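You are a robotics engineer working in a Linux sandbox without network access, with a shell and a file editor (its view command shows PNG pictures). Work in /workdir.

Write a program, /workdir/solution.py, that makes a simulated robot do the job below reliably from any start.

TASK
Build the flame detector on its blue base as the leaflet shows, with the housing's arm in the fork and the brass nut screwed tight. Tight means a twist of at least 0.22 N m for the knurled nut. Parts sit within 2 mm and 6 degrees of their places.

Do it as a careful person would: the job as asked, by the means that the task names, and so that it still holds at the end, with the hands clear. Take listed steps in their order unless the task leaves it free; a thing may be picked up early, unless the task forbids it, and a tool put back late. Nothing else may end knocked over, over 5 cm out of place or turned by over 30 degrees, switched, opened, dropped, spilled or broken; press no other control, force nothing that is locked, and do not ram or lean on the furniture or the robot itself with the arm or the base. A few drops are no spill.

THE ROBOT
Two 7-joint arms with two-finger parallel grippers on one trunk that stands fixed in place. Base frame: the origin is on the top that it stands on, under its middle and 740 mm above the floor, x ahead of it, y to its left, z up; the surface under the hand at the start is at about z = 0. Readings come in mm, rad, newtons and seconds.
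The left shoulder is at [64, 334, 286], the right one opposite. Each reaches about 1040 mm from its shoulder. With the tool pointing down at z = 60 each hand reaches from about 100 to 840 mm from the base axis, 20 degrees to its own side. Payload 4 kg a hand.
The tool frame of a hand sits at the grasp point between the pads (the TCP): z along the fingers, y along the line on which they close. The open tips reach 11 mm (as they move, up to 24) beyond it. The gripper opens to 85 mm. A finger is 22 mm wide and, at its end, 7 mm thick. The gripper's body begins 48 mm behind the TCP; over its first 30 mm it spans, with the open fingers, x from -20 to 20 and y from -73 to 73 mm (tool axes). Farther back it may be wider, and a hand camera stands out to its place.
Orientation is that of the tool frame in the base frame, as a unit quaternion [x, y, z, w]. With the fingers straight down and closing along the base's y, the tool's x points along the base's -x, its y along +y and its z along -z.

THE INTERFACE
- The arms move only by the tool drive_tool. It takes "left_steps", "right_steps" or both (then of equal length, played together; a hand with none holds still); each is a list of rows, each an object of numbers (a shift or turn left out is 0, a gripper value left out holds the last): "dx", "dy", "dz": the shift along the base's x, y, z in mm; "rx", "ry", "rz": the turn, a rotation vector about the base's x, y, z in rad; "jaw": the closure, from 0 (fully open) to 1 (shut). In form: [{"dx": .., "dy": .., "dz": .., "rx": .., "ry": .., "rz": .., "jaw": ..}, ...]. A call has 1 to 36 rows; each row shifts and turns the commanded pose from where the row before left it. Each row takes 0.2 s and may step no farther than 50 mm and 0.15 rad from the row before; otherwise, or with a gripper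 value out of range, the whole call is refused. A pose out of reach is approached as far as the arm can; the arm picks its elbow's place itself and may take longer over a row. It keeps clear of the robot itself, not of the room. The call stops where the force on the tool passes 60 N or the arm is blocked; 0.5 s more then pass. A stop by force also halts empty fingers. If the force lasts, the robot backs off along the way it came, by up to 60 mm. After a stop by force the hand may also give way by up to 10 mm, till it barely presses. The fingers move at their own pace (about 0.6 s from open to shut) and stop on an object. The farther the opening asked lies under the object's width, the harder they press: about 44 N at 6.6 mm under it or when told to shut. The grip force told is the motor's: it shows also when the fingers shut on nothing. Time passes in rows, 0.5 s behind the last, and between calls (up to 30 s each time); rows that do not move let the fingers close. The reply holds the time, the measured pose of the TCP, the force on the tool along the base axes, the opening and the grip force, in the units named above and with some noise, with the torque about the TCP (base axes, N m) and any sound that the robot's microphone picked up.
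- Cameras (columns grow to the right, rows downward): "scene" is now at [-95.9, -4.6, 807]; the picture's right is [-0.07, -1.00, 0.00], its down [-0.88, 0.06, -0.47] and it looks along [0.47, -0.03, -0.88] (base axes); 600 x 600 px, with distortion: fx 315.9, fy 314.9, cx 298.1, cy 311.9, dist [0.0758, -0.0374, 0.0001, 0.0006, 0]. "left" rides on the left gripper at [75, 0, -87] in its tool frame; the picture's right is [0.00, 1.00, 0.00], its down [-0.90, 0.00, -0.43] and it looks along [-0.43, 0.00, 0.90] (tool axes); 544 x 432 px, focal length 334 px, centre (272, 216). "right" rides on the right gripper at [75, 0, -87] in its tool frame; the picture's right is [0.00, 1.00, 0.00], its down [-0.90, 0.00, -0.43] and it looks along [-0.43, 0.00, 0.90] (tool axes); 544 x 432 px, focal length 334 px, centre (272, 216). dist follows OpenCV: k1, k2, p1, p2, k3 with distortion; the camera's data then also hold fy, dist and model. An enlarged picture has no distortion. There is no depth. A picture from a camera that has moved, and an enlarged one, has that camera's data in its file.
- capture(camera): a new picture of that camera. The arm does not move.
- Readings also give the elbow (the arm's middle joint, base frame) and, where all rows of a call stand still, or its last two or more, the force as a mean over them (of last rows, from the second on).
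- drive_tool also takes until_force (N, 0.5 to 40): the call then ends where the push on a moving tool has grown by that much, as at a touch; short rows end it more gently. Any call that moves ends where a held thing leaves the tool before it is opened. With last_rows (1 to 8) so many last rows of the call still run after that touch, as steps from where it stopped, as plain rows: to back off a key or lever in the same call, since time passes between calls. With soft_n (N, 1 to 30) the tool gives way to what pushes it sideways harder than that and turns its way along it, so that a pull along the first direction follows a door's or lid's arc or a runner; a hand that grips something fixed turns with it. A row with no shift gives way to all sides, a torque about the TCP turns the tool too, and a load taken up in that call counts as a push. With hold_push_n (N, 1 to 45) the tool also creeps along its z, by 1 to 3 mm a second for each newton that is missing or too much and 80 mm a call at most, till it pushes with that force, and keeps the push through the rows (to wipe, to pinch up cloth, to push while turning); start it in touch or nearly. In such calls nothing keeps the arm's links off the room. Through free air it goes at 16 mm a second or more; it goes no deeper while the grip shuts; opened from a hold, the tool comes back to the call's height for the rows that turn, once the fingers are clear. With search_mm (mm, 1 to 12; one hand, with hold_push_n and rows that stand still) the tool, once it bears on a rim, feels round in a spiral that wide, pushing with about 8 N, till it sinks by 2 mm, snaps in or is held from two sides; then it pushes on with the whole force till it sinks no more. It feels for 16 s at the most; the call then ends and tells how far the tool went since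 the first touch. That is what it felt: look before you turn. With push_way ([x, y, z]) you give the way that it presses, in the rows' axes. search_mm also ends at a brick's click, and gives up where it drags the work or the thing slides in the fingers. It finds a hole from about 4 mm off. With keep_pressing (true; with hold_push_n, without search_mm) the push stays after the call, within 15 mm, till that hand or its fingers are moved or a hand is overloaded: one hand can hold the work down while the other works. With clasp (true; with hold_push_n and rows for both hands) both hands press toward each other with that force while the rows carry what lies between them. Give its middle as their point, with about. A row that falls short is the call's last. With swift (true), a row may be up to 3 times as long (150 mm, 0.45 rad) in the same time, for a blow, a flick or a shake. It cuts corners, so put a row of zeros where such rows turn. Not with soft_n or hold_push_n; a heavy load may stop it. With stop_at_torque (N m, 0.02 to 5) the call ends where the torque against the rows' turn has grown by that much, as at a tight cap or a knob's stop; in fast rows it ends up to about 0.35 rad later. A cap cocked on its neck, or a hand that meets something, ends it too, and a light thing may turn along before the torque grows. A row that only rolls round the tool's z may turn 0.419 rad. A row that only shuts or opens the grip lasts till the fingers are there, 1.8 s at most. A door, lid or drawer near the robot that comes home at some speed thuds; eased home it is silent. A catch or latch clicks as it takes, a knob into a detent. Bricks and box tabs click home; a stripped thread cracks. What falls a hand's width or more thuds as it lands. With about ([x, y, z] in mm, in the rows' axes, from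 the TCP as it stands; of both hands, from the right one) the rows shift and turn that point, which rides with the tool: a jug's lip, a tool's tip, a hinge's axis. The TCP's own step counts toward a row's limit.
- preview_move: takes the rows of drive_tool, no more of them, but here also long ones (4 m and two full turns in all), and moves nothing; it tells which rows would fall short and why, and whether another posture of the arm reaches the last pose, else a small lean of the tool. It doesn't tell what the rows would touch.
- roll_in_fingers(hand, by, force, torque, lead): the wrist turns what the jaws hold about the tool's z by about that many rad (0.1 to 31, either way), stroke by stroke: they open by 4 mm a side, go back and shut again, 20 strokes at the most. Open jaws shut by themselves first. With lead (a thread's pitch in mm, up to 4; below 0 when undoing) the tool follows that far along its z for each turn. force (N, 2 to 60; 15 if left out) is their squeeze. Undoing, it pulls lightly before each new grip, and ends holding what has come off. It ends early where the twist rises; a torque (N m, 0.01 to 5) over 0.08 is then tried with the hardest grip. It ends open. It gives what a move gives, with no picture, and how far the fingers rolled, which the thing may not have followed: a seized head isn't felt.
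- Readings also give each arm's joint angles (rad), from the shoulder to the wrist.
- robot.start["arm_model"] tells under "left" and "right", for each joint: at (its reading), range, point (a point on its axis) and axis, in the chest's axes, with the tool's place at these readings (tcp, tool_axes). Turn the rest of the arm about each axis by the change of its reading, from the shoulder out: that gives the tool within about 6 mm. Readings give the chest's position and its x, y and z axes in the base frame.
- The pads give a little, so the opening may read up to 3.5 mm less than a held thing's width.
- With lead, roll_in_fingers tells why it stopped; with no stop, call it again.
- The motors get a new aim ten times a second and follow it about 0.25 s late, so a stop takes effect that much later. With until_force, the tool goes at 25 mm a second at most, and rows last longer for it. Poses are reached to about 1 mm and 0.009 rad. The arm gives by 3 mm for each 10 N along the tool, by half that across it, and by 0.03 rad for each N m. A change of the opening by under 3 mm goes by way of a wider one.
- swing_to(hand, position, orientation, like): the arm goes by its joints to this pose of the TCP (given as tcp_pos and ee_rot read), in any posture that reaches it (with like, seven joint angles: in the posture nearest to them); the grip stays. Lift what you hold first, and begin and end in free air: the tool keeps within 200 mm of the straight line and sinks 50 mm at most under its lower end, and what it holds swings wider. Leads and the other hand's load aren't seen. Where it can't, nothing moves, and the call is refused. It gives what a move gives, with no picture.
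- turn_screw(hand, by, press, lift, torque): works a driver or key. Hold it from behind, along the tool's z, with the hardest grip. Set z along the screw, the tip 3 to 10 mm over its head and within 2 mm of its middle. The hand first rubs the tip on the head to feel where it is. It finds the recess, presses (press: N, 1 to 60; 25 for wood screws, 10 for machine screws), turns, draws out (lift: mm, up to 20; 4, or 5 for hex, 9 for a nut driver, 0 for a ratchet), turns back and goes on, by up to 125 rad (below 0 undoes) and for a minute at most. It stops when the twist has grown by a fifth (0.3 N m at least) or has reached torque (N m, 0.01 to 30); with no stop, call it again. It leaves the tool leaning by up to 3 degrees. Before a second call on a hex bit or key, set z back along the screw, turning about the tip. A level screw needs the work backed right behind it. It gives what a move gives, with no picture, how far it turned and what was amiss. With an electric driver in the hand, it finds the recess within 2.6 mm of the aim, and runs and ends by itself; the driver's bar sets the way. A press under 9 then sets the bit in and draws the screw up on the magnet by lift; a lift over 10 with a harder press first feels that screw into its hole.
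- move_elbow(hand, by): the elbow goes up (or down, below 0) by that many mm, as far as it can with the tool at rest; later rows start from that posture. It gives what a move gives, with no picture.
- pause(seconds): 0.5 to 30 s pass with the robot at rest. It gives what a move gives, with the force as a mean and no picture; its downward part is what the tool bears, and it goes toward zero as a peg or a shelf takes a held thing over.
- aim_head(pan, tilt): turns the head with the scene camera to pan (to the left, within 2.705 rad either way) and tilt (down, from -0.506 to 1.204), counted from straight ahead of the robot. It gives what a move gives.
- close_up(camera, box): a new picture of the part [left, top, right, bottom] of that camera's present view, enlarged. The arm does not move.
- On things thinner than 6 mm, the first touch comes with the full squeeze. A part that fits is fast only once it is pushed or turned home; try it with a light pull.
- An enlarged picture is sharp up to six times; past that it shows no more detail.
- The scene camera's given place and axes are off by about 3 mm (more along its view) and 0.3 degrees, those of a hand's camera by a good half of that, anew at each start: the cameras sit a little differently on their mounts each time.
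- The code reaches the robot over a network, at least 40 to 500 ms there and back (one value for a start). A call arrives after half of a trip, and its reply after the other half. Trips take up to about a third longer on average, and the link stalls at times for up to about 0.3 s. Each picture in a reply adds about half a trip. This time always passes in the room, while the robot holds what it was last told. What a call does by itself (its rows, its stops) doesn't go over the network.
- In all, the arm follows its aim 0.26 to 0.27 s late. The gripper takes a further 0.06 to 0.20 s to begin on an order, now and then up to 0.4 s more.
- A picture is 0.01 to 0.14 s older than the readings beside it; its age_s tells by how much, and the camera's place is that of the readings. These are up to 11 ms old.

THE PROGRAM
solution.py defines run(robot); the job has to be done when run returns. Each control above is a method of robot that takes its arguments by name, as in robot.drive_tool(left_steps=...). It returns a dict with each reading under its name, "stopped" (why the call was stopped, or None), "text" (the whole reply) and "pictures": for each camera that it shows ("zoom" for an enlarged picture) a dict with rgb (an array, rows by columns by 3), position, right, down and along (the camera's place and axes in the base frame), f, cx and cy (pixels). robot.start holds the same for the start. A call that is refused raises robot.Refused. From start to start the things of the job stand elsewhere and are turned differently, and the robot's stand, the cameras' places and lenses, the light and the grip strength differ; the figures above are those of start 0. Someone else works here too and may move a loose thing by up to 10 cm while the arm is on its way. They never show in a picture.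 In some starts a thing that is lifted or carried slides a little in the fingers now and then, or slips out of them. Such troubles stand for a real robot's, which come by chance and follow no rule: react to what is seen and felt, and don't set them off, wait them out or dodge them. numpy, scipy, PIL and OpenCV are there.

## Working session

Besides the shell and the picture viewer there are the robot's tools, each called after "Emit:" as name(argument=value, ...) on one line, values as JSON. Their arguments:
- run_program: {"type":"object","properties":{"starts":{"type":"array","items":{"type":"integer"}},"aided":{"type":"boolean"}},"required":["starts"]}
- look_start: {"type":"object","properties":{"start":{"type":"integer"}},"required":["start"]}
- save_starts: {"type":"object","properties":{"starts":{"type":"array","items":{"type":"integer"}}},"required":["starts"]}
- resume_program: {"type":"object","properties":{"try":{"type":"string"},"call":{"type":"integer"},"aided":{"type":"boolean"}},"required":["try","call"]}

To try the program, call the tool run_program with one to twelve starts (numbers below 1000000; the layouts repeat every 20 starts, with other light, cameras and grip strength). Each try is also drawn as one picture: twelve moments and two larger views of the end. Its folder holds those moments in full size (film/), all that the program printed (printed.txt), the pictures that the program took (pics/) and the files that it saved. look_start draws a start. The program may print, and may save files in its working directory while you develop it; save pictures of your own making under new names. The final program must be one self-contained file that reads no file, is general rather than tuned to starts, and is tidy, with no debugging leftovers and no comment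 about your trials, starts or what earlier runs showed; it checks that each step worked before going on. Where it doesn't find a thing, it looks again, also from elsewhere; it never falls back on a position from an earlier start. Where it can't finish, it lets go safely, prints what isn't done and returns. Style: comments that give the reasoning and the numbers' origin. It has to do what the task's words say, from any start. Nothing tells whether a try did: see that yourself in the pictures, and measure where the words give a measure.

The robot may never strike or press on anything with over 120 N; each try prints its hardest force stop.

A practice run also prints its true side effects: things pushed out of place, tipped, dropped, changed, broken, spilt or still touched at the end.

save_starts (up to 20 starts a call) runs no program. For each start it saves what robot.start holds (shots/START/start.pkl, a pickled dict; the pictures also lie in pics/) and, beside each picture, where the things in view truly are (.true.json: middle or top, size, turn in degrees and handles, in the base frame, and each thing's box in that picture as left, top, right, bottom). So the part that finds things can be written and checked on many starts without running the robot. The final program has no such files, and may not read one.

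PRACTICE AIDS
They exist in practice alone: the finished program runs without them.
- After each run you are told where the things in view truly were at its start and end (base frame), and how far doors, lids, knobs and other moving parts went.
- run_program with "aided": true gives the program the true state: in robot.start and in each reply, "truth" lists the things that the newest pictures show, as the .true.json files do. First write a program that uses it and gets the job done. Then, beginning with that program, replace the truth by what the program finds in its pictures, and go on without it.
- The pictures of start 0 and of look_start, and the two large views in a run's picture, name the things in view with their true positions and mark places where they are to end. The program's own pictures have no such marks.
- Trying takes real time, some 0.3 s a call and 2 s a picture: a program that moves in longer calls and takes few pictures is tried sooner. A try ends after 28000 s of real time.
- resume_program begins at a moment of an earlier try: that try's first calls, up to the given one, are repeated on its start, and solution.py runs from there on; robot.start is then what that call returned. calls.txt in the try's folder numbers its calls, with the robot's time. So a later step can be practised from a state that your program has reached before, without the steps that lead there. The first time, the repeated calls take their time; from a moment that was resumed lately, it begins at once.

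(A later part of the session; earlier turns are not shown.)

Emit:
resume_program(try="038_start214", call=398, aided=true)

```text
start 214: the program ran to its end; ended at 958 s after 91 calls; force stops 0; side effects: none; picture: runs/043_start214/film.png
truly, at the start (base frame, mm): detector base middle [355.0, -75.0, 33.0], turned -14.0 degrees; collector housing middle [278.0, 155.0, 33.0], turned -90.0 degrees; insulator ring middle [152.0, -123.0, 4.0], turned -33.0 degrees; collector tube middle [417.0, -305.0, 18.0], turned -153.0 degrees; insulator ring middle [201.0, -228.0, 4.0], turned 137.0 degrees; castle chimney middle [262.0, 56.0, 15.0], turned -33.0 degrees; knurled nut middle [415.0, 92.0, 11.0], turned -44.0 degrees; flame detector leaflet middle [562.0, -41.0, 133.0], turned -89.0 degrees; detector metal parts board middle [310.0, 150.0, 4.0], turned -90.0 degrees; purple glove carton middle [580.0, -435.0, 35.0], turned -96.0 degrees; detector small parts board middle [310.0, -250.0, 11.0], turned -90.0 degrees; green wipes box middle [580.0, 335.0, 40.0], turned -82.0 degrees
truly, at the end (base frame, mm): detector base middle [355.0, -75.0, 33.0], turned -14.0 degrees; collector housing middle [375.0, -80.0, 65.0], turned -17.0 degrees; collector tube middle [355.0, -74.0, 86.0], turned -170.0 degrees; castle chimney middle [355.0, -74.0, 104.0], turned -20.0 degrees; knurled nut middle [355.0, -74.0, 89.0], turned -85.0 degrees; flame detector leaflet middle [562.0, -41.0, 133.0], turned -89.0 degrees; detector small parts board middle [310.0, -250.0, 11.0], turned -90.0 degrees; detector metal parts board middle [310.0, 150.0, 4.0], turned -90.0 degrees; centrifuge stop key middle [451.0, 754.0, 166.0], slid to -0.0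 (shut 0.0, open 2.0); centrifuge start key middle [451.0, 794.0, 166.0], slid to -0.0 (shut 0.0, open 2.0); green wipes box middle [580.0, 335.0, 40.0], turned -82.0 degrees
truly, parts that move: centrifuge stop key slides from 0 (shut) to 2 (open) mm: -0 at the start, -0 to -0 on the way, -0 at the end; centrifuge start key slides from 0 (shut) to 2 (open) mm: -0 at the start, -0 to -0 on the way, -0 at the end
 hand   22.5 twist -0.12  
+1 13 hand   24.4 twist  0.00  
+1 14 hand   26.2 twist -0.04  
+1 15 hand   27.5 twist -0.11  [('or base', -14.0), ('housing', -13.0), ('led nut', -77.0)]
+1 16 hand   28.9 twist -0.24  
+1 17 hand   30.6 twist -0.45  
+1 18 hand   31.9 twist -0.38  
+1 19 hand   34.1 twist -0.33  [('or base', -14.0), ('housing', -12.0), ('led nut', -72.0)]
-1  0 hand   33.0 twist -0.03  
-1  1 hand   31.2 twist  0.01  
-1  2 hand   30.0 twist  0.19  
-1  3 hand   28.5 twist  0.35  [('or base', -14.0), ('housing', -17.0), ('led nut', -76.0)]
-1  4 hand   26.9 twist  0.38  
-1  5 hand   25.3 twist  0.44  
-1  6 hand   23.5 twist  0.47  
-1  7 hand   21.8 twist  0.39  [('or base', -14.0), ('housing', -17.0), ('led nut', -81.0)]
-1  8 hand   20.0 twist  0.39  
-1  9 hand   18.1 twist  0.33  
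-1 10 hand   16.3 twist  0.31  
-1 11 hand   14.8 twist  0.31  [('or base', -14.0), ('housing', -17.0), ('led nut', -82.0)]
-1 12 hand   13.0 twist  0.29  
-1 13 hand   11.0 twist  0.28  
-1 14 hand    9.6 twist  0.22  
-1 15 hand    7.7 twist  0.18  [('or base', -14.0), ('housing', -17.0), ('led nut', -83.0)]
-1 16 hand    6.0 twist  0.21  
-1 17 hand    4.1 twist  0.19  
-1 18 hand    2.4 twist  0.14  
-1 19 hand    0.7 twist  0.10  [('or base', -14.0), ('housing', -17.0), ('led nut', -83.0)]
-1 20 hand   -1.3 twist  0.08  
-1 21 hand   -2.7 twist  0.00  
-1 22 hand   -4.9 twist  0.03  
-1 23 hand   -6.3 twist  0.01  [('or base', -14.0), ('housing', -16.0), ('led nut', -82.0)]
-1 24 hand   -7.6 twist  0.27  
-1 25 hand   -9.3 twist  0.41  
-1 26 hand  -11.0 twist  0.42  
-1 27 hand  -12.6 twist  0.36  [('or base', -14.0), ('housing', -17.0), ('led nut', -83.0)]
-1 28 hand  -14.4 twist  0.30  
-1 29 hand  -16.5 twist  0.29  
-1 30 hand  -17.8 twist  0.30  
-1 31 hand  -19.9 twist  0.27  [('or base', -14.0), ('housing', -17.0), ('led nut', -84.0)]
-1 32 hand  -21.7 twist  0.19  
-1 33 hand  -23.3 twist  0.25  
-1 34 hand  -25.0 twist  0.23  
-1 35 hand  -26.7 twist  0.18  [('or base', -14.0), ('housing', -17.0), ('led nut', -84.0)]
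-1 36 hand  -28.5 twist  0.16  
-1 37 hand  -30.4 twist  0.12  
-1 38 hand  -32.2 twist  0.10  
-1 39 hand  -34.2 twist  0.06  [('or base', -14.0), ('housing', -17.0), ('led nut', -84.0)]
-1 40 hand  -35.7 twist -0.01  
-1 41 hand  -37.4 twist  0.00  
-1 42 hand  -38.6 twist  0.27  
-1 43 hand  -40.2 twist  0.41  [('or base', -14.0), ('housing', -17.0), ('led nut', -84.0)]
[('or base', -14.0), ('housing', -17.0), ('led nut', -85.0)]
```

```bash
cd /workdir && cp final_036.py solution.py && cat runs/043_start214/printed.txt
```

```text
+1  0 hand    1.1 twist -0.34  
+1  1 hand    3.1 twist -0.36  
+1  2 hand    4.8 twist -0.36  
+1  3 hand    6.3 twist -0.33  [('or base', -14.0), ('housing', -12.0), ('led nut', -77.0)]
+1  4 hand    8.5 twist -0.26  
+1  5 hand   10.1 twist -0.26  
+1  6 hand   11.7 twist -0.26  
+1  7 hand   13.3 twist -0.22  [('or base', -14.0), ('housing', -12.0), ('led nut', -77.0)]
+1  8 hand   15.3 twist -0.25  
+1  9 hand   16.9 twist -0.18  
+1 10 hand   18.6 twist -0.18  
+1 11 hand   20.7 twist -0.13  [('or base', -14.0), ('housing', -12.0), ('led nut', -76.0)]
+1 12 hand   22.5 twist -0.12  
+1 13 hand   24.4 twist  0.00  
+1 14 hand   26.2 twist -0.04  
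+1 15 hand   27.5 twist -0.11  [('or base', -14.0), ('housing', -13.0), ('led nut', -77.0)]
+1 16 hand   28.9 twist -0.24  
+1 17 hand   30.6 twist -0.45  
+1 18 hand   31.9 twist -0.38  
+1 19 hand   34.1 twist -0.33  [('or base', -14.0), ('housing', -12.0), ('led nut', -72.0)]
-1  0 hand   33.0 twist -0.03  
-1  1 hand   31.2 twist  0.01  
-1  2 hand   30.0 twist  0.19  
-1  3 hand   28.5 twist  0.35  [('or base', -14.0), ('housing', -17.0), ('led nut', -76.0)]
-1  4 hand   26.9 twist  0.38  
-1  5 hand   25.3 twist  0.44  
-1  6 hand   23.5 twist  0.47  
-1  7 hand   21.8 twist  0.39  [('or base', -14.0), ('housing', -17.0), ('led nut', -81.0)]
-1  8 hand   20.0 twist  0.39  
-1  9 hand   18.1 twist  0.33  
-1 10 hand   16.3 twist  0.31  
-1 11 hand   14.8 twist  0.31  [('or base', -14.0), ('housing', -17.0), ('led nut', -82.0)]
-1 12 hand   13.0 twist  0.29  
-1 13 hand   11.0 twist  0.28  
-1 14 hand    9.6 twist  0.22  
-1 15 hand    7.7 twist  0.18  [('or base', -14.0), ('housing', -17.0), ('led nut', -83.0)]
-1 16 hand    6.0 twist  0.21  
-1 17 hand    4.1 twist  0.19  
-1 18 hand    2.4 twist  0.14  
-1 19 hand    0.7 twist  0.10  [('or base', -14.0), ('housing', -17.0), ('led nut', -83.0)]
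-1 20 hand   -1.3 twist  0.08  
-1 21 hand   -2.7 twist  0.00  
-1 22 hand   -4.9 twist  0.03  
-1 23 hand   -6.3 twist  0.01  [('or base', -14.0), ('housing', -16.0), ('led nut', -82.0)]
-1 24 hand   -7.6 twist  0.27  
-1 25 hand   -9.3 twist  0.41  
-1 26 hand  -11.0 twist  0.42  
-1 27 hand  -12.6 twist  0.36  [('or base', -14.0), ('housing', -17.0), ('led nut', -83.0)]
-1 28 hand  -14.4 twist  0.30  
-1 29 hand  -16.5 twist  0.29  
-1 30 hand  -17.8 twist  0.30  
-1 31 hand  -19.9 twist  0.27  [('or base', -14.0), ('housing', -17.0), ('led nut', -84.0)]
-1 32 hand  -21.7 twist  0.19  
-1 33 hand  -23.3 twist  0.25  
-1 34 hand  -25.0 twist  0.23  
-1 35 hand  -26.7 twist  0.18  [('or base', -14.0), ('housing', -17.0), ('led nut', -84.0)]
-1 36 hand  -28.5 twist  0.16  
-1 37 hand  -30.4 twist  0.12  
-1 38 hand  -32.2 twist  0.10  
-1 39 hand  -34.2 twist  0.06  [('or base', -14.0), ('housing', -17.0), ('led nut', -84.0)]
-1 40 hand  -35.7 twist -0.01  
-1 41 hand  -37.4 twist  0.00  
-1 42 hand  -38.6 twist  0.27  
-1 43 hand  -40.2 twist  0.41  [('or base', -14.0), ('housing', -17.0), ('led nut', -84.0)]
[('or base', -14.0), ('housing', -17.0), ('led nut', -85.0)]
```

```bash
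cd /workdir && cmp solution.py runs/036_start200/solution.py && cmp solution.py runs/038_start219/solution.py && echo "solution.py is the tested file" && tail -3 solution.py
```

```text
solution.py is the tested file

def run(robot):
    Job(robot).run()
```

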